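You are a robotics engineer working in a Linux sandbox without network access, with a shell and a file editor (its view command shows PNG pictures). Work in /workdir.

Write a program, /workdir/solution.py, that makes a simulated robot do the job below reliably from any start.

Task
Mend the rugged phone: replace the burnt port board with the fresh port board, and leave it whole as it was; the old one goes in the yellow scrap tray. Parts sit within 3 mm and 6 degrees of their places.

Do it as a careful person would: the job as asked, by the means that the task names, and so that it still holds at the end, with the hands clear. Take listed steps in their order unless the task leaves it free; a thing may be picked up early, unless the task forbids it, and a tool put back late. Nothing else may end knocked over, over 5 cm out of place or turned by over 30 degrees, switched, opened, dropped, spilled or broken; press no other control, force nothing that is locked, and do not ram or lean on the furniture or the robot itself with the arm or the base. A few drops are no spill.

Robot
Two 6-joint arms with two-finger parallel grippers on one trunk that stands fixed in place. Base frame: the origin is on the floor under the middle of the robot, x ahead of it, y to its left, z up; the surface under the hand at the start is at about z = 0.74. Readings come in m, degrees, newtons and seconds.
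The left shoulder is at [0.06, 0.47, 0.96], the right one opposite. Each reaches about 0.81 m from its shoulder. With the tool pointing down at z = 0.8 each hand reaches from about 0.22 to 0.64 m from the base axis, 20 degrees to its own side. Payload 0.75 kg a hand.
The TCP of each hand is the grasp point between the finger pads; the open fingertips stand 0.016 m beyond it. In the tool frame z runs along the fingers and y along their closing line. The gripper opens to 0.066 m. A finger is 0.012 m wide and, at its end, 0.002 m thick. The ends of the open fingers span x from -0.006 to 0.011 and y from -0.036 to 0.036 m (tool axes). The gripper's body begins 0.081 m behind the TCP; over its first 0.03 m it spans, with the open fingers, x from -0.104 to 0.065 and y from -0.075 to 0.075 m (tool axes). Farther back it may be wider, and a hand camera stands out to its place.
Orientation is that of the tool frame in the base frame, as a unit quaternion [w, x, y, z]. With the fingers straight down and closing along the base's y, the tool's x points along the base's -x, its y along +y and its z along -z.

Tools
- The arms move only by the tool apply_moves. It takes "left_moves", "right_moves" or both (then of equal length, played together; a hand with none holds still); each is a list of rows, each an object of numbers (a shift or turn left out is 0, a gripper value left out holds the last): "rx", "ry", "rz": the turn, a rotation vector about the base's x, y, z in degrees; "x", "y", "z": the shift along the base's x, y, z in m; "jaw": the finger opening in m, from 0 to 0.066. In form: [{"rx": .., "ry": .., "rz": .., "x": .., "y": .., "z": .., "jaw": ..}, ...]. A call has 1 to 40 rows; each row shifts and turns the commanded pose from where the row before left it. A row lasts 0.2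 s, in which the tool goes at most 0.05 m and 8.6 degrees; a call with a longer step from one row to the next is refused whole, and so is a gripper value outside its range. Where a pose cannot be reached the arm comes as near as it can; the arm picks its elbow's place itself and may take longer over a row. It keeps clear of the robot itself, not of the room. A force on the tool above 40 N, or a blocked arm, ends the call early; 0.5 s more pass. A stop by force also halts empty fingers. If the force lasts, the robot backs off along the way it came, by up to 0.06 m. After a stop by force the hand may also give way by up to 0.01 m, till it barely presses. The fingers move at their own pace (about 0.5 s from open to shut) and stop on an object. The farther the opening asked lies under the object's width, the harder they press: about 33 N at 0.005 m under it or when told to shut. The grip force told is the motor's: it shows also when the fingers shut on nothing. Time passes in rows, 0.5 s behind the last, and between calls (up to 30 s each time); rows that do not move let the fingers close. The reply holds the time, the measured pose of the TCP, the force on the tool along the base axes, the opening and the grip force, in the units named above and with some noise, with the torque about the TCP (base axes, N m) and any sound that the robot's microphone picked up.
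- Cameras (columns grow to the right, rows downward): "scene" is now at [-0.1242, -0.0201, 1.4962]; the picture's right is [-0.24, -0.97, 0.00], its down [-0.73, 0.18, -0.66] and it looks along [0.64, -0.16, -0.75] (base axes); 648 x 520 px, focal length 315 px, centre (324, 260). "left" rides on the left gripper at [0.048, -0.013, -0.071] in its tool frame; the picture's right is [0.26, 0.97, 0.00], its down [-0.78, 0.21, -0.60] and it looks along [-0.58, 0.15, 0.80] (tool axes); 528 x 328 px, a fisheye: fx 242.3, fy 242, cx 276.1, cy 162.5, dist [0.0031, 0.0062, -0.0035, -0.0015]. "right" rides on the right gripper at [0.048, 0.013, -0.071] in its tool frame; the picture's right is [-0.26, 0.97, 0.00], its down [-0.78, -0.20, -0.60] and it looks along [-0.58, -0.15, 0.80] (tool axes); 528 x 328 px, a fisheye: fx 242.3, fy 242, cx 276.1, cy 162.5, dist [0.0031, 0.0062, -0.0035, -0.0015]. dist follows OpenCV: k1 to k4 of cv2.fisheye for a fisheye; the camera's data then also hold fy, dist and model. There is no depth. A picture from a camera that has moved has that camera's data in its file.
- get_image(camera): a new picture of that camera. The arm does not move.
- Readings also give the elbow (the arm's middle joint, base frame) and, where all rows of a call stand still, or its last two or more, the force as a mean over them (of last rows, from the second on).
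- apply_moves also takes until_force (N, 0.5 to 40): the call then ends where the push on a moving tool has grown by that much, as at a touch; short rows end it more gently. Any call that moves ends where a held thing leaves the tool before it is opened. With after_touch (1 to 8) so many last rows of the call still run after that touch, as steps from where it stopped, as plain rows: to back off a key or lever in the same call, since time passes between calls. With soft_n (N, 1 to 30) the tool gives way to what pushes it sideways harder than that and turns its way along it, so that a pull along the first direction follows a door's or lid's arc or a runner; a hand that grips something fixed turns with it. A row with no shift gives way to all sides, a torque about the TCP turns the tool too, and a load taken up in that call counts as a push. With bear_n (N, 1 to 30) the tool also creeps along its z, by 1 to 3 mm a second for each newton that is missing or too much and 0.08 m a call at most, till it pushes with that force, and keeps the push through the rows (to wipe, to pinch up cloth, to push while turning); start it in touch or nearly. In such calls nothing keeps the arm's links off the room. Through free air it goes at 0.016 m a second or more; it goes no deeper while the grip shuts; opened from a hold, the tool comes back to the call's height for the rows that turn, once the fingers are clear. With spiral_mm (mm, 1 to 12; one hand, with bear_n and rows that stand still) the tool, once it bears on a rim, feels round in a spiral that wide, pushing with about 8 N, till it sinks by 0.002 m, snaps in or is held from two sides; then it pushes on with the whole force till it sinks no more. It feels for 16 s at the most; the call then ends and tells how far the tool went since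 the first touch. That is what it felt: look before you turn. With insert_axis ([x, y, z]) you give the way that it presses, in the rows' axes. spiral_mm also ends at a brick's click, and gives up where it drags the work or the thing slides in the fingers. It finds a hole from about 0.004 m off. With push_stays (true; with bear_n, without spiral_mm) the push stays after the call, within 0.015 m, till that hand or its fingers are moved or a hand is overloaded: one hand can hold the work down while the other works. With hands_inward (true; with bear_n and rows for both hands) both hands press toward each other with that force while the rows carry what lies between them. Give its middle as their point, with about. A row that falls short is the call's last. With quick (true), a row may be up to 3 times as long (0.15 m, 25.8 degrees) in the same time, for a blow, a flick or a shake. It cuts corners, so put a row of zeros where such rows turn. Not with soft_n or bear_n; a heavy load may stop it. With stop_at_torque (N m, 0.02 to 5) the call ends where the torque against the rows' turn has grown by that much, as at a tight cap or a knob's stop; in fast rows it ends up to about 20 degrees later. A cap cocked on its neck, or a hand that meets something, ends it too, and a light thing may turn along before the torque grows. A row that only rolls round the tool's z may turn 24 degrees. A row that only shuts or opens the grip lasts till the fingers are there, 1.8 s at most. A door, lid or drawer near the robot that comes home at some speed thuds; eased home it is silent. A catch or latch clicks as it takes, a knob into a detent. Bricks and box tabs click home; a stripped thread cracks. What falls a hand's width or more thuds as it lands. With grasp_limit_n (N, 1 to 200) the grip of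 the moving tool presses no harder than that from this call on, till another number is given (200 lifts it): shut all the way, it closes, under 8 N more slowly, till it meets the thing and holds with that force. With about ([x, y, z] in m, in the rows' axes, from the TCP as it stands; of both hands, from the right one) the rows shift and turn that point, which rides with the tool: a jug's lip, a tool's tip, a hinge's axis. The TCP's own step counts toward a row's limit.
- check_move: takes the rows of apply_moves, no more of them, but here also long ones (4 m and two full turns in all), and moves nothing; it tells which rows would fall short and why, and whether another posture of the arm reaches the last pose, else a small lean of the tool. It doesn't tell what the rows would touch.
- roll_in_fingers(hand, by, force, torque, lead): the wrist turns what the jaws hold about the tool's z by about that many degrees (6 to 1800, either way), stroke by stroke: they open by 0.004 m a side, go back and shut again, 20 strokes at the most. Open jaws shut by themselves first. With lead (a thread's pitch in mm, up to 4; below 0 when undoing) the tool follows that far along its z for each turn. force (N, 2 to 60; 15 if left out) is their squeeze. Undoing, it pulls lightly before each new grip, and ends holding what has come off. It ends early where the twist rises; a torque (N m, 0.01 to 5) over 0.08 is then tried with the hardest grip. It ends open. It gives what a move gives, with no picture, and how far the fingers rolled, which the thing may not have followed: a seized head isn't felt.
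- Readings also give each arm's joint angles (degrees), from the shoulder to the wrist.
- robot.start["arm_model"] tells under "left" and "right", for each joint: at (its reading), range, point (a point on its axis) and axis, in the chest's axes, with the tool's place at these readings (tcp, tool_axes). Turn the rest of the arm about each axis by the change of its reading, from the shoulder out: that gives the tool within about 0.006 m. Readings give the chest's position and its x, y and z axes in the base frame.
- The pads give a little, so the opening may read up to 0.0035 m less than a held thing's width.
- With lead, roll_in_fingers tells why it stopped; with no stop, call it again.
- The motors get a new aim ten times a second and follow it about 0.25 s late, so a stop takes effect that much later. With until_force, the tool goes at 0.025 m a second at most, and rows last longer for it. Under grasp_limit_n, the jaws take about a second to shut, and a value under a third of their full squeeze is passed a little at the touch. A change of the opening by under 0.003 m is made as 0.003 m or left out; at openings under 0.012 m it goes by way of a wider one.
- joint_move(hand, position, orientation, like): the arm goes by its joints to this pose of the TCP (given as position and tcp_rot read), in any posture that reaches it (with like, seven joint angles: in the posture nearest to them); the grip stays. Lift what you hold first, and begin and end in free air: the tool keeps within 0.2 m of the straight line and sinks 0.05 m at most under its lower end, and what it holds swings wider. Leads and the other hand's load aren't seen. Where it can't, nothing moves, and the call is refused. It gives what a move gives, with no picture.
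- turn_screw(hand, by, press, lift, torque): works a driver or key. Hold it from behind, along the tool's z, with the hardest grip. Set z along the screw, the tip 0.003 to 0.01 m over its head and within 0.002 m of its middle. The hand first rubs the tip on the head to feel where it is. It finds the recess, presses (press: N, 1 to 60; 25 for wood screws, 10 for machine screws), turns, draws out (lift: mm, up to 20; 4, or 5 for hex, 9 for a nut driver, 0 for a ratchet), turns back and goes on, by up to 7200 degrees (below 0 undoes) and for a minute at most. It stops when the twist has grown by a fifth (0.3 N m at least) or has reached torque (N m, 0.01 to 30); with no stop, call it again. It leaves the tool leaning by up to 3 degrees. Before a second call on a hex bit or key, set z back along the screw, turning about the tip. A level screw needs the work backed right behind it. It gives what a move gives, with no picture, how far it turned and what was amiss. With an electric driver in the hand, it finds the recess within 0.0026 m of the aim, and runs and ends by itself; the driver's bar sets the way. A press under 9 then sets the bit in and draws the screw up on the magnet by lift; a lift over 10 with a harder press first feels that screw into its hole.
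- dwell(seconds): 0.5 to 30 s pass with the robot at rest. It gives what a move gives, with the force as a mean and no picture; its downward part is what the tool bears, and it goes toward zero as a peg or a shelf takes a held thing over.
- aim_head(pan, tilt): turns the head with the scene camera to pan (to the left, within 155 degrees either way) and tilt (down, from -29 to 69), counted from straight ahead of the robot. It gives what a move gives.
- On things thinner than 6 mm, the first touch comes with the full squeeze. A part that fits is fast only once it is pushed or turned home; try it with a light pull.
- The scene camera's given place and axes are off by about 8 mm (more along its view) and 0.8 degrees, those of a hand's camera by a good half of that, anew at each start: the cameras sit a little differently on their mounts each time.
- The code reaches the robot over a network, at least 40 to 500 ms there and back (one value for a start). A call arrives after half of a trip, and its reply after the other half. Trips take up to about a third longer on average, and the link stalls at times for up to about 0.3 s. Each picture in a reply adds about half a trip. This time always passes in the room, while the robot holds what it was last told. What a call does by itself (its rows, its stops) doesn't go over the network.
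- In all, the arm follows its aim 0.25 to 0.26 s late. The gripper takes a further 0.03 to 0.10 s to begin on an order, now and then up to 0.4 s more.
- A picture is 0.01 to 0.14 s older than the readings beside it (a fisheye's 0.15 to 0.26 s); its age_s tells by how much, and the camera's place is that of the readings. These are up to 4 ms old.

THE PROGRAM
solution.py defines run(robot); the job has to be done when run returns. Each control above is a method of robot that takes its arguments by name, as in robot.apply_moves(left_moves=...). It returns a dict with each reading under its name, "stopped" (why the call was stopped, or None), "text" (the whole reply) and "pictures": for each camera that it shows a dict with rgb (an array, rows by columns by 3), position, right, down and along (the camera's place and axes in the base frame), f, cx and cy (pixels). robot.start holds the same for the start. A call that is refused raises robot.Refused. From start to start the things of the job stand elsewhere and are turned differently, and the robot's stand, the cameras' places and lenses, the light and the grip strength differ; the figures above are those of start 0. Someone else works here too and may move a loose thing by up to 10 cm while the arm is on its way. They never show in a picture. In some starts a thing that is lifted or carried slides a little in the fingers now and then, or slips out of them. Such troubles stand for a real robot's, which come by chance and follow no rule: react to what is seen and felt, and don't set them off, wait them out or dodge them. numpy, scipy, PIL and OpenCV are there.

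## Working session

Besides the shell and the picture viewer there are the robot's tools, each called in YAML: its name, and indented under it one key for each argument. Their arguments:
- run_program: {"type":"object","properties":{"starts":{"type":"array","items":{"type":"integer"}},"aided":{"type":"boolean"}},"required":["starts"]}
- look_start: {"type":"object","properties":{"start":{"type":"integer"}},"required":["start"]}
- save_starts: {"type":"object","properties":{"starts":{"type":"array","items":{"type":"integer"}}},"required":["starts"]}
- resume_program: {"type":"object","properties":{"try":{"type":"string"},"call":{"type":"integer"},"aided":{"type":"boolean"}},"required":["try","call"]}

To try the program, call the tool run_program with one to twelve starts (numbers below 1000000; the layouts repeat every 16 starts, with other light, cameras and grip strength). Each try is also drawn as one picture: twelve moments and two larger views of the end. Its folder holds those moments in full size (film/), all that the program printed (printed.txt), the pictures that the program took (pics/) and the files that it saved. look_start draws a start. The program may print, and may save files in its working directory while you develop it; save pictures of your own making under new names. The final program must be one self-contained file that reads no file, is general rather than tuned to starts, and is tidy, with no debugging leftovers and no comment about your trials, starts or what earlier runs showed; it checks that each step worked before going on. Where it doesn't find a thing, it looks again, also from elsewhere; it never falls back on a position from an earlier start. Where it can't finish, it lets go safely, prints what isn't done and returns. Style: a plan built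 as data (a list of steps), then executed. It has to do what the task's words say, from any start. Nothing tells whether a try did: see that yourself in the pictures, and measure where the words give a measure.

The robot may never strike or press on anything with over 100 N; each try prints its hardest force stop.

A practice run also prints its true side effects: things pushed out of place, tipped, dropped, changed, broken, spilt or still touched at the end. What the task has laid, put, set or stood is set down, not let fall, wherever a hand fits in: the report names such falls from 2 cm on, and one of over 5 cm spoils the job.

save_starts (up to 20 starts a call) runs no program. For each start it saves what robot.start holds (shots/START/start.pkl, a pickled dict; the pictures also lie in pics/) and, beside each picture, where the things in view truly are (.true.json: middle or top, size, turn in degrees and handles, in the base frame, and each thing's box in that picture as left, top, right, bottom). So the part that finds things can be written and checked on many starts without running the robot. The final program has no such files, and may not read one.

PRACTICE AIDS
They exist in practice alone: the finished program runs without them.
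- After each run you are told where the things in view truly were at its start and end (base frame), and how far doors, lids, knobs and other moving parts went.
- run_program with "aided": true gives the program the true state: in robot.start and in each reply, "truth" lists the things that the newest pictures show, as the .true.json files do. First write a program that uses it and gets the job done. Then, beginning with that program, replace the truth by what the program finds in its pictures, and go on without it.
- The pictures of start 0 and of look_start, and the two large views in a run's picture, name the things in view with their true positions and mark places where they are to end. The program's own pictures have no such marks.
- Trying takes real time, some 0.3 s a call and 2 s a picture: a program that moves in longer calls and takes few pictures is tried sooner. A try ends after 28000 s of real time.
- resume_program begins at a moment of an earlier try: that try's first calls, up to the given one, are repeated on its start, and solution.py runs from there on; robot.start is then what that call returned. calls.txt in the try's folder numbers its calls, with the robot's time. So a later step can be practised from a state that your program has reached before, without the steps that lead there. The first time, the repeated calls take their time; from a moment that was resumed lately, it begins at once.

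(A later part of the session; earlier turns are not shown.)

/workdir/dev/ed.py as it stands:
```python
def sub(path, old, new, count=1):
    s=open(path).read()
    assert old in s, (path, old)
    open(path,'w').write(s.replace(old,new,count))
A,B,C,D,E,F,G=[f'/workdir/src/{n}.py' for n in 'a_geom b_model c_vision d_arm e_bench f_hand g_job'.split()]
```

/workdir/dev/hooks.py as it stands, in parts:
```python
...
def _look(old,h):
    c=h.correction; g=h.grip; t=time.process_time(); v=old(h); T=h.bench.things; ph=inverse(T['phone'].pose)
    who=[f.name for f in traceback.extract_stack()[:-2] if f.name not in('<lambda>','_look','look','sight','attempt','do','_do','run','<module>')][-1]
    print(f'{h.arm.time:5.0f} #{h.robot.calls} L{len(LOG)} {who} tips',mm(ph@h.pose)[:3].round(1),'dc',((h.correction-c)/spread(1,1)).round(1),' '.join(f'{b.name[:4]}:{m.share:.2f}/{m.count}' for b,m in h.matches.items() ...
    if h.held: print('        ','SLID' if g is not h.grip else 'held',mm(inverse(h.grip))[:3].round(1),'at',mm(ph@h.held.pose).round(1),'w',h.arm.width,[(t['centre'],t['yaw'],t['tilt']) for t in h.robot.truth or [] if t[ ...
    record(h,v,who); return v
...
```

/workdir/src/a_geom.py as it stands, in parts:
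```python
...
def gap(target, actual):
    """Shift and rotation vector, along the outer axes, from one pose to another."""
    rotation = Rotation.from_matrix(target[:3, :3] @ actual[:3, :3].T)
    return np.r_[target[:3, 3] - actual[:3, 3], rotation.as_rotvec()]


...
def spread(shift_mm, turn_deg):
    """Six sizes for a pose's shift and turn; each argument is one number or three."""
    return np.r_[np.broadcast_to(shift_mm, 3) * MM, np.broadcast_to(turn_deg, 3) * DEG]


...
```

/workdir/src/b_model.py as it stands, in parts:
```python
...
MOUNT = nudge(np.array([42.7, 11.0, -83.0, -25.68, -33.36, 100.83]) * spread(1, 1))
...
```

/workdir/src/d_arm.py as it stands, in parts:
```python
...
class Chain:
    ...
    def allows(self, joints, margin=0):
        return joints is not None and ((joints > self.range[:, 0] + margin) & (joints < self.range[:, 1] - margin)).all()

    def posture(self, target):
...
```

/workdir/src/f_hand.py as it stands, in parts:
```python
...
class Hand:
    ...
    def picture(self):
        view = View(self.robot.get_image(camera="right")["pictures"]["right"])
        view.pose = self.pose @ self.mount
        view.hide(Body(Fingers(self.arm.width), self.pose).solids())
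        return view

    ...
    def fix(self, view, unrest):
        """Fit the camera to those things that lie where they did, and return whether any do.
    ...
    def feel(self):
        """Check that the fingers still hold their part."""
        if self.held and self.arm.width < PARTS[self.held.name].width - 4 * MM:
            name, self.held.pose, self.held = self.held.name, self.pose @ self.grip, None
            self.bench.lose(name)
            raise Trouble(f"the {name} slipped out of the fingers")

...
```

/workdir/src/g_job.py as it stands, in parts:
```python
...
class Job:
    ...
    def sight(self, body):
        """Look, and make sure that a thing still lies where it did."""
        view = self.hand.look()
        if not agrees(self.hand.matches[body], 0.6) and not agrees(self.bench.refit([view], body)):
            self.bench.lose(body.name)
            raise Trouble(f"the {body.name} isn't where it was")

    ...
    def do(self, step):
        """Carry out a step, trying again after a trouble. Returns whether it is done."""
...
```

```bash
cd /workdir && cat src/f_hand.py
```

```text
# ---------------------------------------------------------------- the hand and its camera

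CARRY_Z = BENCH_Z + 45 * MM
WIDE_OPEN = 0.066
IN_FINGERS = spread((2, 0.4, 3), (0.6, 3, 0.6))
SLIDES = lattice(x=(8, 1), z=(8, 1), ry=(12, 3))


class Hand:
    """The right hand in the work frame: the arm's readings, with the correction that the last picture gave."""

    def __init__(self, robot, bench):
        self.robot, self.bench, self.arm = robot, bench, Arm(robot)
        self.mount, self.correction, self.fixed_at = MOUNT, np.zeros(6), self.arm.read
        self.held, self.grip, self.matches = None, None, {}

    @property
    def pose(self):
        return shifted(self.arm.read @ TIPS, self.correction)

    def reading(self, target):
        return shifted(target, -self.correction) @ inverse(TIPS)

    def reaches(self, target):
        return self.arm.chain.allows(self.arm.chain.posture(self.reading(target)), 1.5 * DEG)

    def holding(self, at):
        """The hand's pose that puts the held part at some pose."""
        return at @ inverse(self.grip)

    def glide(self, target, **options):
        self.arm.glide(self.reading(target), **options)

    def settle(self, target, within, tries, frame=np.eye(4)):
        self.arm.settle(self.reading(target), TIPS @ frame, within, tries)

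    def aloft(self, target):
        """A pose raised, if need be, till the fingers and what they hold pass over everything on the bench."""
        points = apply(self.grip, np.vstack(self.held.shape.solids)) if self.held else [(0, 0, 12 * MM)]
        return raised(target, max(CARRY_Z - apply(target, points)[:, 2].min(), 0))

    def rise(self):
        if self.aloft(self.pose)[2, 3] > self.pose[2, 3] + 3 * MM:
            self.glide(self.aloft(self.pose), stride=0.015)

    def travel(self, target):
        """Go up, and across to a pose or to the carrying height over it. The wrist turns the way its stops allow."""
        self.rise()
        chain, end = self.arm.chain, self.reading(self.aloft(target))
        joints = chain.posture(end)
        if not chain.allows(joints):
            raise Trouble("a pose is out of reach")
        halfway = pose((self.arm.read + end)[:3, 3] / 2, chain.forward((self.arm.joints + joints) / 2)[0][:3, :3])
        self.arm.glide(halfway, end, stride=0.025 if self.held else 0.04)

    def picture(self):
        view = View(self.robot.get_image(camera="right")["pictures"]["right"])
        view.pose = self.pose @ self.mount
        view.hide(Body(Fingers(self.arm.width), self.pose).solids())
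        return view

    def calibrate(self, picture):
        """Find how the camera sits on the hand from a picture of the open fingers. Returns whether they showed."""
        view, fingers = View(picture), Body(Fingers(self.arm.width), inverse(MOUNT))
        view.pose = np.eye(4)
        scan([view], [], fingers, lattice((12, 1), (8, 1), (12, 1.5)))
        view.pose, fingers.pose = inverse(fingers.pose), np.eye(4)
        match = fit([view], [], {view: spread(3, 0.5), fingers: FIXED}, (5, 3, 2))[fingers]
        self.mount = view.pose
        return agrees(match, 0.6)

    def orient(self, group):
        """Fix the hand against some bodies while it may still be far off. Returns whether they showed."""
        view = self.picture()
        snap(view, group, group, lattice(rx=(12, 0.7), ry=(12, 0.7), rz=(9, 3)))
        matches = fit([view], group, {view: spread(15, 4), **dict.fromkeys(group, FIXED)}, (8, 6, 4, 3, 2))
        return all(agrees(match, 0.6) for match in matches.values()) and self.fix(view, 1.5)

    def look(self):
        """Take a picture, and from it correct the poses of the hand, of what it holds and of the things in sight."""
        self.feel()
        view = self.picture()
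        clear, self.matches = view.clear, {}
        if self.held:
            self.held.pose = self.pose @ self.grip
            self.matches[self.held] = self.follow(view)
            view.hide(self.held.solids())
        self.fix(view, min(np.linalg.norm(gap(self.arm.read, self.fixed_at) / spread(150, 90)), 1.5))
        if self.held:
            self.held.pose = self.pose @ self.grip
        view.clear = clear
        return view

    def fix(self, view, unrest):
        """Fit the camera to those things that lie where they did, and return whether any do.

        The unrest tells how far the hand has come since it was last fixed.
        """
        bodies = self.bench.bodies(self.held)
        before = {thing: thing.pose for thing in [view] + bodies}
        doubt, reach = spread(0.8 + 4 * unrest, 0.35 + 1.4 * unrest), (0.5 + 2.5 * unrest, 0.5)
        marks = bodies
        while marks:
            snap(view, bodies, marks, lattice(rx=reach, ry=reach))
            loose = {body: FIXED if body.name == "holder" else FLAT for body in marks}
            self.matches.update(fit([view], bodies, {view: doubt, **loose}, priors=before))
            stray = [body for body in marks if self.matches[body].count >= 12 and not agrees(self.matches[body], 0.4)]
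            if not stray and any(agrees(self.matches[body]) for body in marks):
                self.correction = gap(view.pose @ inverse(self.mount), self.arm.read @ TIPS)
                self.fixed_at = self.arm.read
                return True
            for thing, at in before.items():
                thing.pose = at
            marks = [body for body in marks if stray and body not in stray]
        return False

    def follow(self, view):
        """Note where the held part has slid to, if the picture shows that it has. Returns its match."""
        held, bodies, axes = self.held, self.bench.bodies(), self.grip[:3, :3]
        kept, match = held.pose, fit([view], bodies, {held: FIXED}, (2,))[held]
        scan([view], bodies, held, (SLIDES.reshape(-1, 3) @ axes).reshape(-1, 6))
        doubt = (IN_FINGERS.reshape(2, 3) @ abs(axes)).ravel()
        slid = fit([view], bodies, {held: doubt}, (3, 2, 2), {held: kept})[held]
        if agrees(slid, max(match.share + 0.08, 0.45)):
            self.grip, match = inverse(self.pose) @ held.pose, slid
        held.pose = self.pose @ self.grip
        return match

    def hold(self, body):
        """Note how a part sits in the shut fingers. Only the cover's outline will show against any ground."""
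        view = self.look()
        if not agrees(self.matches[body], 0.6):
            before = body.pose
            body.pose = body.pose if agrees(self.bench.refit([view], body)) else before
        self.held, self.grip = body, inverse(self.pose) @ body.pose
        body.marks = None if body.name == "cover" else face_marks(view, body)

    def feel(self):
        """Check that the fingers still hold their part."""
        if self.held and self.arm.width < PARTS[self.held.name].width - 4 * MM:
            name, self.held.pose, self.held = self.held.name, self.pose @ self.grip, None
            self.bench.lose(name)
            raise Trouble(f"the {name} slipped out of the fingers")

    def let_go(self, at):
        """Open the fingers, and take the part to come to rest at some pose."""
        body, self.held = self.held, None
        body.pose, body.marks = at, None
        self.arm.jaws(PARTS[body.name].opening)
```

```bash
cd /workdir && cat src/g_job.py; cat dev/build.sh; cat dev/hooks.py; cat /tmp/rep.py
```

```text
# ---------------------------------------------------------------- the job

ATTEMPTS = 5
HOVER = 1.3 * MM
PRESS_FORCES = (22, 29)
OVERVIEWS = [(-0.17, 0.02, 0.21), (-0.12, -0.03, 0.19), (-0.2, 0, 0.15)]
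ROUND_PHONE = [(-0.13, 0.08), (0, 0.12), (0, 0), (-0.13, -0.08), (0, -0.12), (0.12, -0.05), (0.12, 0.08), (-0.2, 0)]


class Job:
    """The steps of the plan. Each checks its own result, raises Trouble if that is wrong, and can be tried again."""

    def __init__(self, robot):
        self.robot, self.bench = robot, Bench()
        self.hand = Hand(robot, self.bench)
        self.arm = self.hand.arm

    # ---- finding things

    def make_ready(self):
        """Move the left hand out of the way, and learn how the right one's camera sits."""
        aside = max(0.27 - self.robot.start["left_position"][1], 0)
        self.robot.apply_moves(left_moves=[{"y": aside / 8}] * 8)
        self.arm.anchor()
        self.arm.jaws(WIDE_OPEN)

    def calibrate(self):
        for back in (0, 0.04, 0.04):
            self.hand.glide(shifted(self.hand.pose, np.array([-back, back, 0])))
            if self.hand.calibrate(self.robot.get_image(camera="right")["pictures"]["right"]):
                return
        raise Trouble("the fingers don't show in the hand's camera")

    def find_phone(self):
        """Find the phone with the head's camera, and then fix the hand against it with its own."""
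        for aim in (None, (-15, 55), (-40, 50), (15, 50)):
            if aim:
                self.robot.aim_head(pan=aim[0], tilt=aim[1])
            self.scene = View(self.robot.get_image(camera="scene")["pictures"]["scene"])
            at = self.bench.match_phone(self.scene, (0.5, -0.1))
            if at is not None:
                break
        else:
            raise Trouble("the phone can't be found")
        group = self.bench.put_phone(flat_pose(*at[:2, 3], BENCH_Z, yaw_of(at)))
        for offset in OVERVIEWS:
            self.hand.travel(hand_pose(np.r_[self.bench.middle, BENCH_Z] + offset))
            if self.hand.orient(group):
                return
        raise Trouble("the phone doesn't show in the hand's camera")

    def survey(self):
        """Find the things round the phone, and the bare places between them."""
        bench, view = self.bench, self.hand.look()
        bench.locate(view, "tray", bench.middle)
        if bench.locate(view, "board rest", bench.middle - (0.1, 0)):
            bench.last_seen["fresh board"] = bench.things["board rest"].pose[:2, 3]
        self.find("tray")
        self.find("fresh board")
        bodies, view = bench.bodies(), self.scene
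        fit([view], bodies, {view: spread(15, 1.5), **dict.fromkeys(bodies, FIXED)}, (4, 3, 2))
        bench.map_clutter(view)

    def lookouts(self, name):
        """Places to seek a thing at, with the hand's pose for each: where it was last seen, then the whole bench.

        The camera looks aslant, since from straight above the lamp's sheen hides a glossy thing.
        """
        middle = self.bench.middle
        last = self.bench.last_seen.get(name, middle - (0.1, 0))
        places = [(last, yaw) for yaw in (0, 60, -50)] + [(middle + offset, 0) for offset in ROUND_PHONE]
        away = (-0.06, 0, 0.07) if self.hand.held else (-0.09, 0, 0.12)
        lookouts = [(xy, flat_pose(*xy, BENCH_Z, yaw) @ hand_pose(away)) for xy, yaw in places]
        return [(xy, at) for xy, at in lookouts if self.hand.reaches(at)]

    def find(self, name):
        """The body of a thing; if its place isn't known, it is sought from one lookout after another."""
        bench, hand = self.bench, self.hand
        for place, lookout in [] if name in bench.things else self.lookouts(name):
            if not hand.held:
                self.arm.jaws(WIDE_OPEN)
            hand.travel(lookout)
            view = hand.look()
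            rest = bench.things.get("board rest")
            if name == "fresh board" and not (rest and agrees(hand.matches[rest])):
                bench.things.pop("board rest", None)
                bench.locate(view, "board rest", place)
            match = bench.locate(view, name, place)
            if match and (agrees(match, 0.7) or self.examine(bench.things[name])):
                break
        if name not in bench.things:
            raise Trouble(f"the {name} can't be found")
        return bench.things[name]

    def sight(self, body):
        """Look, and make sure that a thing still lies where it did."""
        view = self.hand.look()
        if not agrees(self.hand.matches[body], 0.6) and not agrees(self.bench.refit([view], body)):
            self.bench.lose(body.name)
            raise Trouble(f"the {body.name} isn't where it was")

    def examine(self, body):
        """Fit a part, which may lie askew, to two close pictures. Returns whether it shows; if not, it is lost."""
        hand, views = self.hand, []
        over = self.bench.levelled(body) @ PARTS[body.name].grasp
        if hand.reaches(over):
            hand.rise()
            self.arm.jaws(WIDE_OPEN)
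            for back in (0, 45 * MM):
                hand.travel(shifted(over, over[:3, 0] * (back, back, 0)))
                views.append(hand.look())
            if agrees(self.bench.refit_askew(views, body), 0.55):
                return True
        self.bench.lose(body.name)
        return False

    # ---- taking and setting down

    def clipped(self):
        """Whether the cover is fast on the phone, going by the last sound of its clips."""
        return (["snap"] + [sound for sound in self.arm.heard if sound in ("pop", "snap")])[-1] == "snap"

    def take(self, name):
        """Grip a part and lift it to the carrying height."""
        hand, spec = self.hand, PARTS[name]
        if hand.held:
            return
        body = self.find(name)
        clear = body.shape.size[2] - spec.grasp[2, 3]
        over = lambda height: raised(body.pose @ spec.grasp, height)
        hand.travel(over(clear + 25 * MM))
        self.arm.jaws(spec.opening)
        self.sight(body)
        hand.glide(over(clear + 6 * MM), stride=0.02)
        self.sight(body)
        hand.settle(over(clear + 5 * MM), spread((1.2, 1.2, 2), 1.5), 12)
        self.sight(body)
        grasp = over(0)
        hand.glide(raised(grasp, 2.5 * MM))
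        hand.look()
        hand.settle(raised(grasp, 2 * MM), spread((1.2, 1.2, 1), 1.5), 6)
        self.arm.jaws(spec.width + 3.7 * MM)
        hand.settle(grasp, spread((1.5, 1.5, 0.7), 1.5), 3)
        self.arm.grip()
        if abs(self.arm.width - spec.width) > 2 * MM:
            raise Trouble(f"the fingers missed the {name}")
        hand.hold(body)
        gripped = hand.pose
        if name == "cover" and self.clipped():
            self.unclip()
        hand.glide(raised(gripped, 14 * MM), stride=0.005, free=False)
        hand.look()
        hand.rise()

    def unclip(self):
        """Twist the phone against its holder, so that it stays down, and pull at the cover till it pops off."""
        arm, start, twisted = self.arm, self.arm.read[2, 3], 0
        for pulls in range(30):
            more = np.clip((0.72 + arm.twist) / 0.17, 0, min(1.5, 10 - twisted))
            arm.push(np.array([0, 0, 2.5 * MM * (pulls >= 2), 0, 0, more * DEG]), rows=2)
            twisted += more
            if not self.clipped():
                return arm.anchor()
            if arm.read[2, 3] > start + 5 * MM:
                break
        arm.anchor()
        self.hand.glide(raised(self.hand.pose, start - arm.read[2, 3]), stride=0.003, free=False)
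        self.hand.let_go(self.bench.seat("cover"))
        raise Trouble("the cover didn't come off")

    def set_down(self, at):
        """Lower the held part to a pose, let go and draw the hand up."""
        hand, body = self.hand, self.hand.held
        hand.glide(hand.holding(raised(at, 7 * MM)), stride=0.015)
        hand.look()
        hand.glide(hand.holding(at), free=False)
        hand.look()
        hand.let_go(flat_pose(*body.pose[:2, 3], at[2, 3], yaw_of(body.pose)))
        hand.rise()
        self.sight(body)

    def lay_aside(self, name):
        """Take a part and lay it on a bare place of the bench."""
        hand = self.hand
        spots = self.bench.free_spots(self.find(name).name, self.arm.chain.points[0])
        spot = next((at for at in spots if hand.reaches(at @ PARTS[name].grasp)), None)
        if spot is None:
            raise Trouble(f"there is no room for the {name}")
        self.take(name)
        hand.travel(hand.holding(spot))
        hand.look()
        self.set_down(spot)

    def scrap(self, name):
        """Take a part and lay it in the middle of the tray."""
        hand = self.hand
        self.take(name)
        tray = self.find("tray")
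        middle = lambda: flat_pose(*tray.pose[:2, 3], BENCH_Z + 4 * MM, (yaw_of(tray.pose) + 70) % 180 - 70)
        hand.travel(hand.holding(middle()))
        self.sight(tray)
        self.set_down(middle())
        self.sight(tray)
        if (abs(apply(inverse(tray.pose), self.bench.things[name].pose[:3, 3])) > (0.035, 0.03, 0.012)).any():
            raise Trouble(f"the {name} isn't in the tray")

    def put_in(self, name):
        """Take a part, bring it just over the ribs of its seat in the phone and let it sink in."""
        hand, spec = self.hand, PARTS[name]
        self.take(name)
        body = hand.held
        over = lambda height: raised(self.bench.seat(name), spec.ribs + height)
        corner = np.linalg.norm(body.shape.size[:2])
        within = np.r_[np.minimum(spec.leeway[:2] / 3, 0.7 * MM), 1.1 * MM, 1.3 * DEG, 1.3 * DEG, 0.4 * MM / corner]
        hand.travel(hand.holding(over(0)))
        hand.look()
        hand.glide(hand.holding(over(HOVER + 1.5 * MM) @ pose((0, 1.5 * MM * (name == "cover"), 0))), stride=0.01)
        for slack in np.linspace(1.25, 1.7, 4):
            hand.look()
            if (abs(gap(over(HOVER), body.pose)) < within * slack).all():
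                break
            hand.settle(hand.holding(over(HOVER)), within * slack / 1.25, 14, hand.grip)
        else:
            raise Trouble(f"the {name} doesn't come to rest over its seat")
        hand.let_go(self.bench.seat(name))
        hand.rise()
        self.check_seated(name)

    def check_seated(self, name):
        body = self.find(name)
        shown = self.examine(body)
        if not shown or (abs(as_step(inverse(self.bench.seat(name)) @ body.pose)) > PARTS[name].leeway).any():
            raise Trouble(f"the {name} isn't in its seat")

    def close_up(self):
        """Lay the cover on, and press it by its handle till it snaps home."""
        hand = self.hand
        self.put_in("cover")
        for force in PRESS_FORCES:
            if self.clipped():
                break
            self.arm.jaws(0)
            cover = self.bench.things["cover"]
            for height in (12 * MM, 4 * MM):
                hand.glide(cover.pose @ hand_pose((0, 0, cover.shape.size[2] + height)), stride=0.015)
                hand.look()
            self.arm.press(force)
        if not self.clipped():
            raise Trouble("the cover didn't snap home")

    def withdraw(self):
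        self.hand.rise()
        self.arm.jaws(WIDE_OPEN)
        if self.bench.middle is not None:
            self.hand.travel(hand_pose(np.r_[self.bench.middle, BENCH_Z] + OVERVIEWS[0]))

    # ---- when something goes wrong

    def recover(self):
        """Bring the hand up into free air, opened unless it holds its part."""
        self.arm.anchor()
        if not self.hand.held and self.arm.width < WIDE_OPEN - 8 * MM:
            self.arm.jaws(self.arm.width + 8 * MM)
        self.hand.rise()

    def attempt(self, *actions):
        """Do some actions in turn. Returns what went wrong, or None."""
        try:
            for action in actions:
                action()
        except (Trouble, self.robot.Refused) as trouble:
            try:
                self.hand.feel()
            except Trouble as slip:
                return slip
            return trouble
        return None

    def do(self, step):
        """Carry out a step, trying again after a trouble. Returns whether it is done."""
        for _ in range(ATTEMPTS):
            trouble = self.attempt(lambda: step.action(self, *step.things))
            if not trouble:
                return True
            print(f"{step.words}: {trouble}")
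            self.attempt(self.recover)
        return False

    def give_up(self):
        """Lay down what the hand holds, on a bare place or else where it is, and clear away."""
        if self.hand.held:
            self.attempt(lambda: self.lay_aside(self.hand.held.name))
        if self.hand.held:
            body = self.hand.held
            self.attempt(self.recover, lambda: self.set_down(
                flat_pose(*body.pose[:2, 3], self.bench.level_under(body), yaw_of(body.pose))))
        self.attempt(self.recover, self.withdraw)


# ---------------------------------------------------------------- the plan

Step = namedtuple("Step", "words action things", defaults=[()])

PLAN = [
    Step("make the arms ready", Job.make_ready),
    Step("calibrate the hand's camera", Job.calibrate),
    Step("find the phone", Job.find_phone),
    Step("find the tray and the fresh board", Job.survey),
    Step("take the cover off", Job.lay_aside, ["cover"]),
    Step("take the battery out", Job.lay_aside, ["battery"]),
    Step("take the speaker out", Job.lay_aside, ["speaker"]),
    Step("put the burnt board in the tray", Job.scrap, ["burnt board"]),
    Step("put the fresh board in", Job.put_in, ["fresh board"]),
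    Step("put the speaker back", Job.put_in, ["speaker"]),
    Step("put the battery back", Job.put_in, ["battery"]),
    Step("press the cover home", Job.close_up),
    Step("draw the hand away", Job.withdraw),
]


def run(robot):
    job = Job(robot)
    for index, step in enumerate(PLAN):
        if not job.do(step):
            job.give_up()
            print("Not done: " + "; ".join(left.words for left in PLAN[index:]) + ".")
            return
    print("The phone is mended, and the burnt board lies in the tray.")
#!/bin/bash
# build.sh [extra files...]
cd /workdir; cat src/[a-g]_*.py "$@" > solution.py; python3 -m py_compile solution.py && wc -l solution.py


# ---- dev hooks
import pickle, time, traceback
np.set_printoptions(precision=2, suppress=True, linewidth=220)
LOG=[]; SET=[]; JOB=[]
_print=print; _file=open('log.txt','w')
def print(*a):
    _print(*a,file=_file,flush=True)
    if traceback.extract_stack()[-2].name in('do','run') : _print(*[str(x)[:150] for x in a])
def mm(t): return as_step(t)/spread(1,1)
KEY={'fresh board':'fresh port board','burnt board':'burnt port board','speaker':'speaker module','battery':'large battery','cover':'orange back cover','phone':'rugged phone','tray':'yellow scrap tray','board rest':'board rest'}
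def _wrap(cls,name,f):
    old=getattr(cls,name); setattr(cls,name,lambda self,*a,**k: f(old,self,*a,**k))
class Spy:
    def __init__(s,r): s.r=r; s.last=None; s.truth=None; s.calls=0
    def __getattr__(s,n):
        f=getattr(s.r,n)
        if n in('start','Refused'): return f
        def g(**k):
            s.calls+=1; out=f(**k)
            if n=='get_image': s.last=out['pictures'][k['camera']]; s.truth=out.get('truth')
            for l in out.get('text','').splitlines():
                if l.startswith('heard'): print('      ',l)
            if out.get('stopped'): print('       STOP',out['stopped'])
            return out
        return g
def _look(old,h):
    c=h.correction; g=h.grip; t=time.process_time(); v=old(h); T=h.bench.things; ph=inverse(T['phone'].pose)
    who=[f.name for f in traceback.extract_stack()[:-2] if f.name not in('<lambda>','_look','look','sight','attempt','do','_do','run','<module>')][-1]
    print(f'{h.arm.time:5.0f} #{h.robot.calls} L{len(LOG)} {who} tips',mm(ph@h.pose)[:3].round(1),'dc',((h.correction-c)/spread(1,1)).round(1),' '.join(f'{b.name[:4]}:{m.share:.2f}/{m.count}' for b,m in h.matches.items() if m.count>=12))
    if h.held: print('        ','SLID' if g is not h.grip else 'held',mm(inverse(h.grip))[:3].round(1),'at',mm(ph@h.held.pose).round(1),'w',h.arm.width,[(t['centre'],t['yaw'],t['tilt']) for t in h.robot.truth or [] if t['name']==KEY[h.held.name]] or '')
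    record(h,v,who); return v
def record(h,v,tag):
    pic=dict(h.robot.last); pic['rgb']=cv2.imencode('.png',pic['rgb'])[1]
    LOG.append(dict(tag=tag,call=h.robot.calls,pic=pic,pose=v.pose,truth=h.robot.truth,things={n:(b.pose.copy(),None) for n,b in h.bench.things.items()},read=h.arm.read,width=h.arm.width,mount=h.mount,correction=h.correction,held=h.held and h.held.name,grip=h.grip,heard=list(h.arm.heard),middle=h.bench.middle,last_seen=dict(h.bench.last_seen)))
_wrap(Hand,'look',_look)
def _settle(old,a,target,frame,within,tries):
    SET.clear(); SET.append((target,frame)); old(a,target,frame,within,tries)
    if len(SET)>1: print('         settle',' '.join(SET[1:]),'->',(gap(target@frame,a.read@frame)/spread(1,1)).round(1),'wind %.1f'%(np.linalg.norm(a.jacobian[:3]@(a.offset-a.free_offset))/MM))
    SET.clear()
_wrap(Arm,'settle',_settle)
def _mv(tag):
    def f(old,a,*args):
        if SET: SET.append(tag+'%.1f,%.1f,%.1f,%.1f'%tuple((gap(SET[0][0]@SET[0][1],a.read@SET[0][1])/spread(1,1))[[0,1,2,5]]))
        old(a,*args)
    return f
_wrap(Arm,'hop',_mv('H')); _wrap(Arm,'trim',_mv(''))
def _push(old,a,step,rows=1):
    old(a,step,rows)
    if not SET: print('         push',(np.asarray(step)[[2,5]]/(MM,DEG)).round(1),'read',(a.read[:3,3]/MM).round(1),'twist',a.twist,'w',a.width)
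_wrap(Arm,'push',_push)
def _do(old,j,step):
    print(f'== {step.words} (t={j.arm.time:.0f}, call {j.robot.calls})'); return old(j,step)
_wrap(Job,'do',_do)
def _refit(old,b,view,body):
    m=old(b,view,body); print('         '+old.__name__,body.name,f'{m.share:.2f}/{m.count}',mm(inverse(b.things['phone'].pose)@body.pose).round(1),[(t['centre'],t['yaw'],t['tilt']) for t in JOB[0].robot.truth or [] if t['name']==KEY[body.name] and old.__name__!='refit'] or ''); return m
_wrap(Bench,'refit',_refit); _wrap(Bench,'refit_askew',_refit)
def _locate(old,b,view,name,*a):
    r=old(b,view,name,*a); print('      locate',name,r and mm(b.things[name].pose).round(1)); return r
_wrap(Bench,'locate',_locate)
def _letgo(old,h,at):
    if h.held: print('         RELEASE',h.held.name,(gap(h.held.pose,at)/spread(1,1)).round(2))
    old(h,at)
_wrap(Hand,'let_go',_letgo)
def _cal(old,h,p):
    r=old(h,p); print('      mount',r,(gap(h.mount,MOUNT)/spread(1,1)).round(1)); return r
_wrap(Hand,'calibrate',_cal)
def _mp(old,b,view,*a):
    r=old(b,view,*a); print('      match_phone',None if r is None else mm(r).round(1)); return r
_wrap(Bench,'match_phone',_mp)
def _init(old,j,robot): old(j,robot); JOB.append(j)
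_wrap(Job,'__init__',_init)
_run=run
def save():
    j=JOB[0]; pickle.dump(dict(looks=LOG,clearance=j.bench.clearance,model=j.robot.start['arm_model'],scene=getattr(j,'scene',None) and j.scene.pose),open('looks.pkl','wb'))
def resume(robot,run,index):
    D=pickle.load(open(f'/workdir/runs/{run}/looks.pkl','rb')); L=D['looks'][index]; robot.start['arm_model']=D['model']
    j=Job(Spy(robot)); b,h=j.bench,j.hand; b.clearance,b.middle,b.last_seen=D['clearance'],L['middle'],L['last_seen']
    for n,(at,d) in L['things'].items(): b.put(n,at)
    h.mount,h.correction,j.arm.heard=L['mount'],L['correction'],L['heard']
    if L['held']: h.held,h.grip=b.things[L['held']],L['grip']
    j.arm.anchor(); return j
def run(robot):
    try: _run(Spy(robot))
    finally: save()
exec(open('dev/dv.py').read())
import types
src=open('src/c_vision.py').read()
def run(r,mem,d0,d1,t0,t1,wt):
    exec(src.replace('weights = e.weights /',f'weights = {wt} * e.weights /'),globals())
    V=looks(r); fixes=[(V[0].L['read'],V[0].L['correction'])]; phone=V[0].L['things']['phone'][0]; out={}
    hold=V[0].L['things']['holder'][0]; true=pose((*(truth_of(V[0],'phone',V)['centre'][:2] if 0 else (0.5,-0.135)),BENCH_Z))@inverse(hold)
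    for v in V[1:]:
        L=v.L; b=v.bench; b.things['phone'].pose=phone; held=L['held'] and b.things[L['held']]
        ways=np.array([np.linalg.norm(gap(L['read'],rd)/spread(150,90)) for rd,_ in fixes]); 
        k=(ways+0.1*(np.arange(len(ways))<len(ways)-1)).argmin() if mem else -1
        u=min(ways[k],1.5); c=fixes[k][1]; hand=shifted(L['read']@TIPS,c); v.pose=hand@L['mount']
        if held: held.pose=hand@L['grip']; v.hide(held.solids())
        bodies=b.bodies(held); before={t:t.pose for t in [v]+bodies}; reach=(0.5+2.5*u,0.5)
        snap(v,bodies,bodies,lattice(rx=reach,ry=reach))
        fit([v],bodies,{v:spread(d0+d1*u,t0+t1*u),**{x:FIXED if x.name=='holder' else FLAT for x in bodies}},priors=before)
        hand=v.pose@inverse(L['mount']); c2=gap(hand,L['read']@TIPS); fixes.append((L['read'],c2)); phone=b.things['phone'].pose
        if VERB: print(f"L{v.i}",L["tag"],L["held"],"from",k,"u %.2f"%u,"dc",((c2-c)/spread(1,1)).round(1),"vs log",((c2-L["correction"])/spread(1,1)).round(1),(hand[:3,3]/MM).round(0),round(yaw_of(hand)-180))
        if held and truth_of(v,held.name):
            P=np.vstack(held.shape.solids); mid=(P.max(0)+P.min(0))/2
            e=(apply(true@hand@L['grip'],mid)-truth_of(v,held.name)['centre'])/MM
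            out.setdefault((held.name[:3],L['tag']=='put_in'),[]).append(e)
    return out
R=sys.argv[2:]; VERB=len(R)==1
for cfg in eval(sys.argv[1]):
    print(cfg)
    for r in R:
        o=run(r,*cfg)
        print('  ',r,' '.join(f"{k[0]}{'*'*k[1]}[{e[-1][0]:.1f},{e[-1][1]:.1f},{e[-1][2]:.1f}]" for k,e in o.items()))
```

```bash
cd /workdir && sed -i 's|k=(ways+0.1\*(np.arange(len(ways))<len(ways)-1)).argmin() if mem else -1|k=(ways+0.1*(np.arange(len(ways))<len(ways)-1)).argmin(); k=k if ways[k]<mem else -1|' /tmp/rep.py && time python3 /tmp/rep.py "[(0,0.8,4,0.35,1.4,1),(0.3,0.3,3,0.15,1.3,1),(0.3,0.3,4,0.15,1.6,1),(0.5,0.3,4,0.15,1.6,1)]" 034_start18 034_start20 034_start24 034_start25
```

```text
(0, 0.8, 4, 0.35, 1.4, 1)
   034_start18 cov[0.3,0.0,-1.0] bat[-0.0,0.0,0.2] spe[-0.1,1.0,0.4] bur[0.5,0.1,-0.9] fre[0.2,0.4,0.1] fre*[0.5,-0.7,0.5] spe*[0.3,-0.0,-0.3] bat*[-0.2,0.3,-0.3] cov*[-0.4,-0.1,-2.2]
   034_start20 cov[1.2,1.0,-0.8] bat[-0.0,-0.0,-0.0] spe[0.2,1.0,-0.6] bur[1.6,-0.8,-1.2] fre[0.1,-0.3,-0.3] fre*[-0.2,0.2,0.4] spe*[0.1,-0.7,0.2] bat*[-0.3,0.3,-0.5] cov*[-0.0,-1.4,-5.9]
   034_start24 cov[0.3,-0.0,-0.6] bat[-0.2,-0.7,0.2] spe[0.0,0.7,-0.6] bur[-0.2,-0.9,-0.2] fre[0.3,-0.0,-0.2] fre*[0.0,-0.7,0.4] spe*[0.5,-0.5,-0.3] bat*[0.2,0.6,0.0] cov*[-0.3,0.3,-0.7]
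   034_start25 cov[0.6,-0.2,-1.0] bat[-0.6,0.8,-0.3] spe[-0.4,0.5,0.1] bur[-0.6,-0.7,-0.0] fre[-0.8,0.6,-1.0] fre*[0.8,-0.1,0.1] spe*[0.4,-0.4,0.1] bat*[-0.0,0.6,-0.0] cov*[0.3,0.6,-2.4]
(0.3, 0.3, 3, 0.15, 1.3, 1)
   034_start18 cov[-0.2,-0.3,-0.9] bat[0.1,0.1,0.1] spe[-0.1,1.0,0.3] bur[0.5,0.1,-0.7] fre[0.2,0.5,0.2] fre*[0.5,-0.6,0.4] spe*[0.4,0.0,-0.4] bat*[-0.2,0.5,-0.3] cov*[-0.2,0.5,-0.5]
   034_start20 cov[1.1,0.7,-0.8] bat[0.2,0.4,-0.1] spe[-0.0,0.8,-0.3] bur[1.2,-0.9,-1.3] fre[0.1,-0.4,-0.2] fre*[-0.3,0.2,0.4] spe*[0.1,-0.6,0.2] bat*[-0.3,0.4,-0.5] cov*[0.5,0.1,-0.4]
   034_start24 cov[0.1,-0.0,-0.5] bat[-0.2,-0.7,0.1] spe[0.1,0.7,-0.7] bur[-0.3,-0.7,-0.2] fre[0.2,-0.1,-0.1] fre*[0.1,-0.7,0.4] spe*[0.5,-0.4,-0.3] bat*[0.3,0.7,0.0] cov*[-0.4,-0.3,-0.3]
   034_start25 cov[1.0,-0.8,-1.0] bat[-0.4,0.7,-0.5] spe[-0.4,0.5,0.1] bur[-0.6,-0.6,0.1] fre[-0.8,0.7,-0.9] fre*[0.8,-0.1,0.1] spe*[0.4,-0.4,0.1] bat*[-0.0,0.8,-0.1] cov*[0.2,0.1,-0.7]
(0.3, 0.3, 4, 0.15, 1.6, 1)
   034_start18 cov[-0.0,-0.2,-0.9] bat[0.1,0.0,0.1] spe[-0.1,1.0,0.3] bur[0.5,0.1,-0.7] fre[0.2,0.5,0.1] fre*[0.5,-0.6,0.4] spe*[0.4,0.0,-0.4] bat*[-0.2,0.5,-0.3] cov*[-0.2,0.4,-0.5]
   034_start20 cov[1.1,0.8,-0.8] bat[0.2,0.3,-0.1] spe[0.0,0.9,-0.4] bur[1.4,-0.8,-1.3] fre[0.1,-0.4,-0.2] fre*[-0.3,0.2,0.4] spe*[0.1,-0.6,0.2] bat*[-0.3,0.4,-0.5] cov*[0.5,0.0,-0.4]
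   034_start24 cov[0.1,-0.0,-0.5] bat[-0.2,-0.7,0.2] spe[0.1,0.7,-0.7] bur[-0.3,-0.8,-0.2] fre[0.2,-0.1,-0.1] fre*[0.1,-0.7,0.4] spe*[0.5,-0.4,-0.3] bat*[0.3,0.7,0.0] cov*[-0.4,-0.3,-0.3]
   034_start25 cov[1.0,-0.7,-1.0] bat[-0.4,0.7,-0.5] spe[-0.4,0.5,0.1] bur[-0.6,-0.7,0.1] fre[-0.8,0.7,-0.9] fre*[0.8,-0.1,0.1] spe*[0.4,-0.4,0.0] bat*[-0.0,0.8,-0.1] cov*[0.2,0.1,-0.7]
(0.5, 0.3, 4, 0.15, 1.6, 1)
   034_start18 cov[-0.0,-0.2,-0.9] bat[0.1,0.0,0.1] spe[-0.1,1.0,0.3] bur[0.5,0.1,-0.7] fre[0.2,0.5,0.1] fre*[0.5,-0.6,0.4] spe*[0.4,0.0,-0.4] bat*[-0.2,0.5,-0.3] cov*[-0.2,0.4,-0.5]
   034_start20 cov[1.1,0.8,-0.8] bat[0.2,0.3,-0.1] spe[0.0,0.9,-0.4] bur[1.4,-0.9,-1.3] fre[0.1,-0.4,-0.2] fre*[-0.3,0.2,0.4] spe*[0.1,-0.6,0.1] bat*[-0.3,0.4,-0.5] cov*[0.5,0.0,-0.4]
   034_start24 cov[0.1,-0.0,-0.5] bat[-0.2,-0.7,0.1] spe[0.1,0.7,-0.7] bur[-0.3,-0.8,-0.2] fre[0.2,-0.1,-0.1] fre*[0.1,-0.7,0.4] spe*[0.5,-0.4,-0.3] bat*[0.3,0.7,0.0] cov*[-0.4,-0.3,-0.3]
   034_start25 cov[1.0,-0.7,-1.0] bat[-0.4,0.7,-0.5] spe[-0.4,0.5,0.1] bur[-0.6,-0.7,0.1] fre[-0.8,0.7,-0.9] fre*[0.8,-0.1,0.1] spe*[0.4,-0.3,0.0] bat*[-0.0,0.8,-0.1] cov*[0.2,0.1,-0.7]
real	8m21.503s
user	13m20.847s
sys	0m2.255s
```

```bash
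cd /workdir && cat > /tmp/e.py <<'EOF'
exec(open('dev/ed.py').read())
sub(F,'''self.mount, self.correction, self.fixed_at = MOUNT, np.zeros(6), self.arm.read''','''self.mount, self.correction, self.fixes = MOUNT, np.zeros(6), []''')
sub(F,'''    def look(self):
        """Take a picture, and from it correct the poses of the hand, of what it holds and of the things in sight."""
        self.feel()
        view = self.picture()
''','''    def recall(self):
        """Take up the correction of a fix made close by, or else keep the last. Returns how far off that was made."""
        ways = np.array([np.linalg.norm(gap(self.arm.read, read) / spread(150, 90)) for read, _ in self.fixes])
        nearest = np.r_[ways[:-1] + 0.1, ways[-1]].argmin()
        nearest = nearest if ways[nearest] < 0.3 else -1
        self.correction = self.fixes[nearest][1]
        return min(ways[nearest], 1.5)

    def look(self, unsure=None):
        """Take a picture, and from it correct the poses of the hand, of what it holds and of the things in sight."""
        self.feel()
        unrest = self.recall()
        view = self.picture()
''')
sub(F,'''        self.fix(view, min(np.linalg.norm(gap(self.arm.read, self.fixed_at) / spread(150, 90)), 1.5))
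''','''        self.fix(view, unrest, unsure)
''')
sub(F,'''    def fix(self, view, unrest):
        """Fit the camera to those things that lie where they did, and return whether any do.

        The unrest tells how far the hand has come since it was last fixed.
''','''    def fix(self, view, unrest, unsure=None):
        """Fit the camera to those things, but for an unsure one, that lie where they did. Returns whether any do.

        The unrest tells how far the hand is from where its correction was found.
''')
sub(F,'''spread(0.8 + 4 * unrest, 0.35 + 1.4 * unrest), (0.5 + 2.5 * unrest, 0.5)
        marks = bodies
''','''spread(0.3 + 4 * unrest, 0.15 + 1.6 * unrest), (0.5 + 2.5 * unrest, 0.5)
        marks = [body for body in bodies if body is not unsure]
''')
sub(F,'''                self.fixed_at = self.arm.read
''','''                self.fixes.append((self.arm.read, self.correction))
''')
sub(G,'''views.append(hand.look())''','''views.append(hand.look(unsure=body))''')
sub(D,'''        return joints is not None and ((joints > self.range[:, 0] + margin) & (joints < self.range[:, 1] - margin)).all()
''','''        low, high = self.range.T
        return joints is not None and ((joints > low + margin) & (joints < high - margin)).all()
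''')
H='dev/hooks.py'
sub(H,'def _look(old,h):','def _look(old,h,**k):')
sub(H,'v=old(h); T=','v=old(h,**k); T=')
sub(H,"    if L['held']: h.held,h.grip","    h.fixes=[(l['read'],l['correction']) for l in D['looks'][:index+1]]\n    if L['held']: h.held,h.grip")
EOF
python3 /tmp/e.py && dev/build.sh dev/hooks.py
```

```text
1501 solution.py
```

run_program:
  starts: [26,27,28,29,30,31]
  aided: true

```text
start 26: the program ran to its end; ended at 434 s after 328 calls; force stops 0; side effects: none; picture: runs/035_start26/film.png
truly, at the start (base frame, m): fresh port board middle [0.32, -0.049, 0.756], turned 169.0 degrees; orange back cover middle [0.5, -0.116, 0.768], turned 180.0 degrees; yellow scrap tray top [0.374, -0.181, 0.744], turned 112.0 degrees; leaflet middle [0.511, -0.468, 0.873], turned 178.0 degrees; board rest middle [0.32, -0.049, 0.746], turned 169.0 degrees; yellow scrap tray middle [0.374, -0.181, 0.752], turned 112.0 degrees; rugged phone middle [0.5, -0.135, 0.759], turned 180.0 degrees
truly, at the end (base frame, m): fresh port board middle [0.5, -0.073, 0.761], turned 180.0 degrees; orange back cover middle [0.5, -0.116, 0.768], turned -180.0 degrees; burnt port board middle [0.374, -0.183, 0.748], turned 113.0 degrees; yellow scrap tray top [0.374, -0.181, 0.744], turned 112.0 degrees; yellow scrap tray middle [0.374, -0.181, 0.752], turned 112.0 degrees; board rest middle [0.32, -0.049, 0.746], turned 169.0 degrees; rugged phone middle [0.5, -0.135, 0.759], turned -180.0 degrees; leaflet middle [0.511, -0.468, 0.873], turned 178.0 degrees
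press the cover home: the cover isn't in its seat
The phone is mended, and the burnt board lies in the tray.

start 27: the program ran to its end; ended at 532 s after 302 calls; force stops 0; side effects: none; picture: runs/035_start27/film.png
truly, at the start (base frame, m): fresh port board middle [0.323, -0.102, 0.756], turned 168.0 degrees; orange back cover middle [0.5, -0.116, 0.768], turned 180.0 degrees; yellow scrap tray top [0.35, -0.205, 0.744], turned -180.0 degrees; leaflet middle [0.501, -0.423, 0.873], turned 165.0 degrees; board rest middle [0.323, -0.102, 0.746], turned 168.0 degrees; rugged phone middle [0.5, -0.135, 0.759], turned 180.0 degrees; yellow scrap tray middle [0.35, -0.205, 0.752], turned -180.0 degrees
truly, at the end (base frame, m): fresh port board middle [0.5, -0.073, 0.761], turned -180.0 degrees; orange back cover middle [0.5, -0.116, 0.768], turned -180.0 degrees; burnt port board middle [0.348, -0.204, 0.748], turned -180.0 degrees; yellow scrap tray top [0.35, -0.205, 0.744], turned -180.0 degrees; board rest middle [0.323, -0.102, 0.746], turned 168.0 degrees; yellow scrap tray middle [0.35, -0.205, 0.752], turned -180.0 degrees; rugged phone middle [0.5, -0.135, 0.759], turned -180.0 degrees; leaflet middle [0.501, -0.423, 0.873], turned 165.0 degrees
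The phone is mended, and the burnt board lies in the tray.

start 28: the program ran to its end; ended at 165 s after 102 calls; force stops 0; side effects: none; picture: runs/035_start28/film.png
truly, at the start (base frame, m): fresh port board middle [0.344, -0.02, 0.756], turned 169.0 degrees; orange back cover middle [0.5, -0.116, 0.768], turned 180.0 degrees; yellow scrap tray top [0.35, -0.205, 0.744], turned -180.0 degrees; board rest middle [0.344, -0.02, 0.746], turned 169.0 degrees; yellow scrap tray middle [0.35, -0.205, 0.752], turned -180.0 degrees; leaflet middle [0.544, -0.433, 0.873], turned -174.0 degrees; rugged phone middle [0.5, -0.135, 0.759], turned 180.0 degrees
truly, at the end (base frame, m): fresh port board middle [0.344, -0.02, 0.756], turned 169.0 degrees; speaker module middle [0.416, -0.048, 0.744], turned 89.0 degrees; large battery middle [0.589, -0.261, 0.745], turned 165.0 degrees; orange back cover middle [0.371, -0.109, 0.751], turned 89.0 degrees; burnt port board middle [0.5, -0.073, 0.761], turned 180.0 degrees; yellow scrap tray top [0.35, -0.205, 0.744], turned -180.0 degrees; yellow scrap tray middle [0.35, -0.205, 0.752], turned -180.0 degrees; board rest middle [0.344, -0.02, 0.746], turned 169.0 degrees; rugged phone middle [0.5, -0.135, 0.759], turned 180.0 degrees; leaflet middle [0.544, -0.433, 0.873], turned -174.0 degrees
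take the speaker out: a pose is out of reach
take the speaker out: a pose is out of reach
take the speaker out: a pose is out of reach
take the speaker out: a pose is out of reach
take the speaker out: a pose is out of reach
Not done: take the speaker out; put the burnt board in the tray; put the fresh board in; put the speaker back; put the battery back; press the cover h

start 29: the program ran to its end; ended at 447 s after 286 calls; force stops 0; side effects: none; picture: runs/035_start29/film.png
truly, at the start (base frame, m): fresh port board middle [0.333, -0.074, 0.756], turned 155.0 degrees; orange back cover middle [0.5, -0.166, 0.768], turned 180.0 degrees; yellow scrap tray top [0.35, -0.255, 0.744], turned -180.0 degrees; board rest middle [0.333, -0.074, 0.746], turned 155.0 degrees; leaflet middle [0.501, -0.518, 0.873], turned 178.0 degrees; yellow scrap tray middle [0.35, -0.255, 0.752], turned -180.0 degrees; rugged phone middle [0.5, -0.185, 0.759], turned 180.0 degrees
truly, at the end (base frame, m): fresh port board middle [0.5, -0.123, 0.761], turned -180.0 degrees; orange back cover middle [0.5, -0.166, 0.768], turned 180.0 degrees; burnt port board middle [0.35, -0.264, 0.748], turned -179.0 degrees; yellow scrap tray top [0.35, -0.265, 0.744], turned -178.0 degrees; yellow scrap tray middle [0.35, -0.265, 0.752], turned -178.0 degrees; board rest middle [0.333, -0.074, 0.746], turned 155.0 degrees; rugged phone middle [0.5, -0.185, 0.759], turned 180.0 degrees; leaflet middle [0.501, -0.518, 0.873], turned 178.0 degrees
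put the battery back: the battery isn't where it was
The phone is mended, and the burnt board lies in the tray.

start 30: the program ran to its end; ended at 454 s after 325 calls; force stops 0; side effects: none; picture: runs/035_start30/film.png
truly, at the start (base frame, m): fresh port board middle [0.328, -0.08, 0.756], turned -174.0 degrees; orange back cover middle [0.5, -0.116, 0.768], turned 180.0 degrees; yellow scrap tray top [0.35, -0.205, 0.744], turned -180.0 degrees; board rest middle [0.328, -0.08, 0.746], turned -174.0 degrees; leaflet middle [0.517, -0.459, 0.873], turned -179.0 degrees; rugged phone middle [0.5, -0.135, 0.759], turned 180.0 degrees; yellow scrap tray middle [0.35, -0.205, 0.752], turned -180.0 degrees
truly, at the end (base frame, m): fresh port board middle [0.5, -0.073, 0.761], turned -180.0 degrees; orange back cover middle [0.5, -0.116, 0.768], turned 180.0 degrees; burnt port board middle [0.349, -0.206, 0.748], turned 180.0 degrees; yellow scrap tray top [0.35, -0.205, 0.744], turned 180.0 degrees; board rest middle [0.328, -0.08, 0.746], turned -174.0 degrees; yellow scrap tray middle [0.35, -0.205, 0.752], turned 180.0 degrees; rugged phone middle [0.5, -0.135, 0.759], turned -180.0 degrees; leaflet middle [0.517, -0.459, 0.873], turned -179.0 degrees
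press the cover home: the cover isn't in its seat
The phone is mended, and the burnt board lies in the tray.

start 31: the program ran to its end; ended at 448 s after 296 calls; force stops 0; side effects: none; picture: runs/035_start31/film.png
truly, at the start (base frame, m): fresh port board middle [0.343, -0.038, 0.756], turned -165.0 degrees; orange back cover middle [0.5, -0.116, 0.768], turned 180.0 degrees; yellow scrap tray top [0.35, -0.205, 0.744], turned -180.0 degrees; board rest middle [0.343, -0.038, 0.746], turned -165.0 degrees; yellow scrap tray middle [0.35, -0.205, 0.752], turned -180.0 degrees; rugged phone middle [0.5, -0.135, 0.759], turned 180.0 degrees; leaflet middle [0.52, -0.443, 0.873], turned 168.0 degrees
truly, at the end (base frame, m): fresh port board middle [0.5, -0.073, 0.761], turned -180.0 degrees; orange back cover middle [0.5, -0.115, 0.768], turned 180.0 degrees; burnt port board middle [0.351, -0.206, 0.748], turned 179.0 degrees; yellow scrap tray top [0.35, -0.205, 0.744], turned -180.0 degrees; board rest middle [0.343, -0.038, 0.746], turned -165.0 degrees; yellow scrap tray middle [0.35, -0.205, 0.752], turned -180.0 degrees; rugged phone middle [0.5, -0.135, 0.759], turned 180.0 degrees; leaflet middle [0.52, -0.443, 0.873], turned 168.0 degrees
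The phone is mended, and the burnt board lies in the tray.
```

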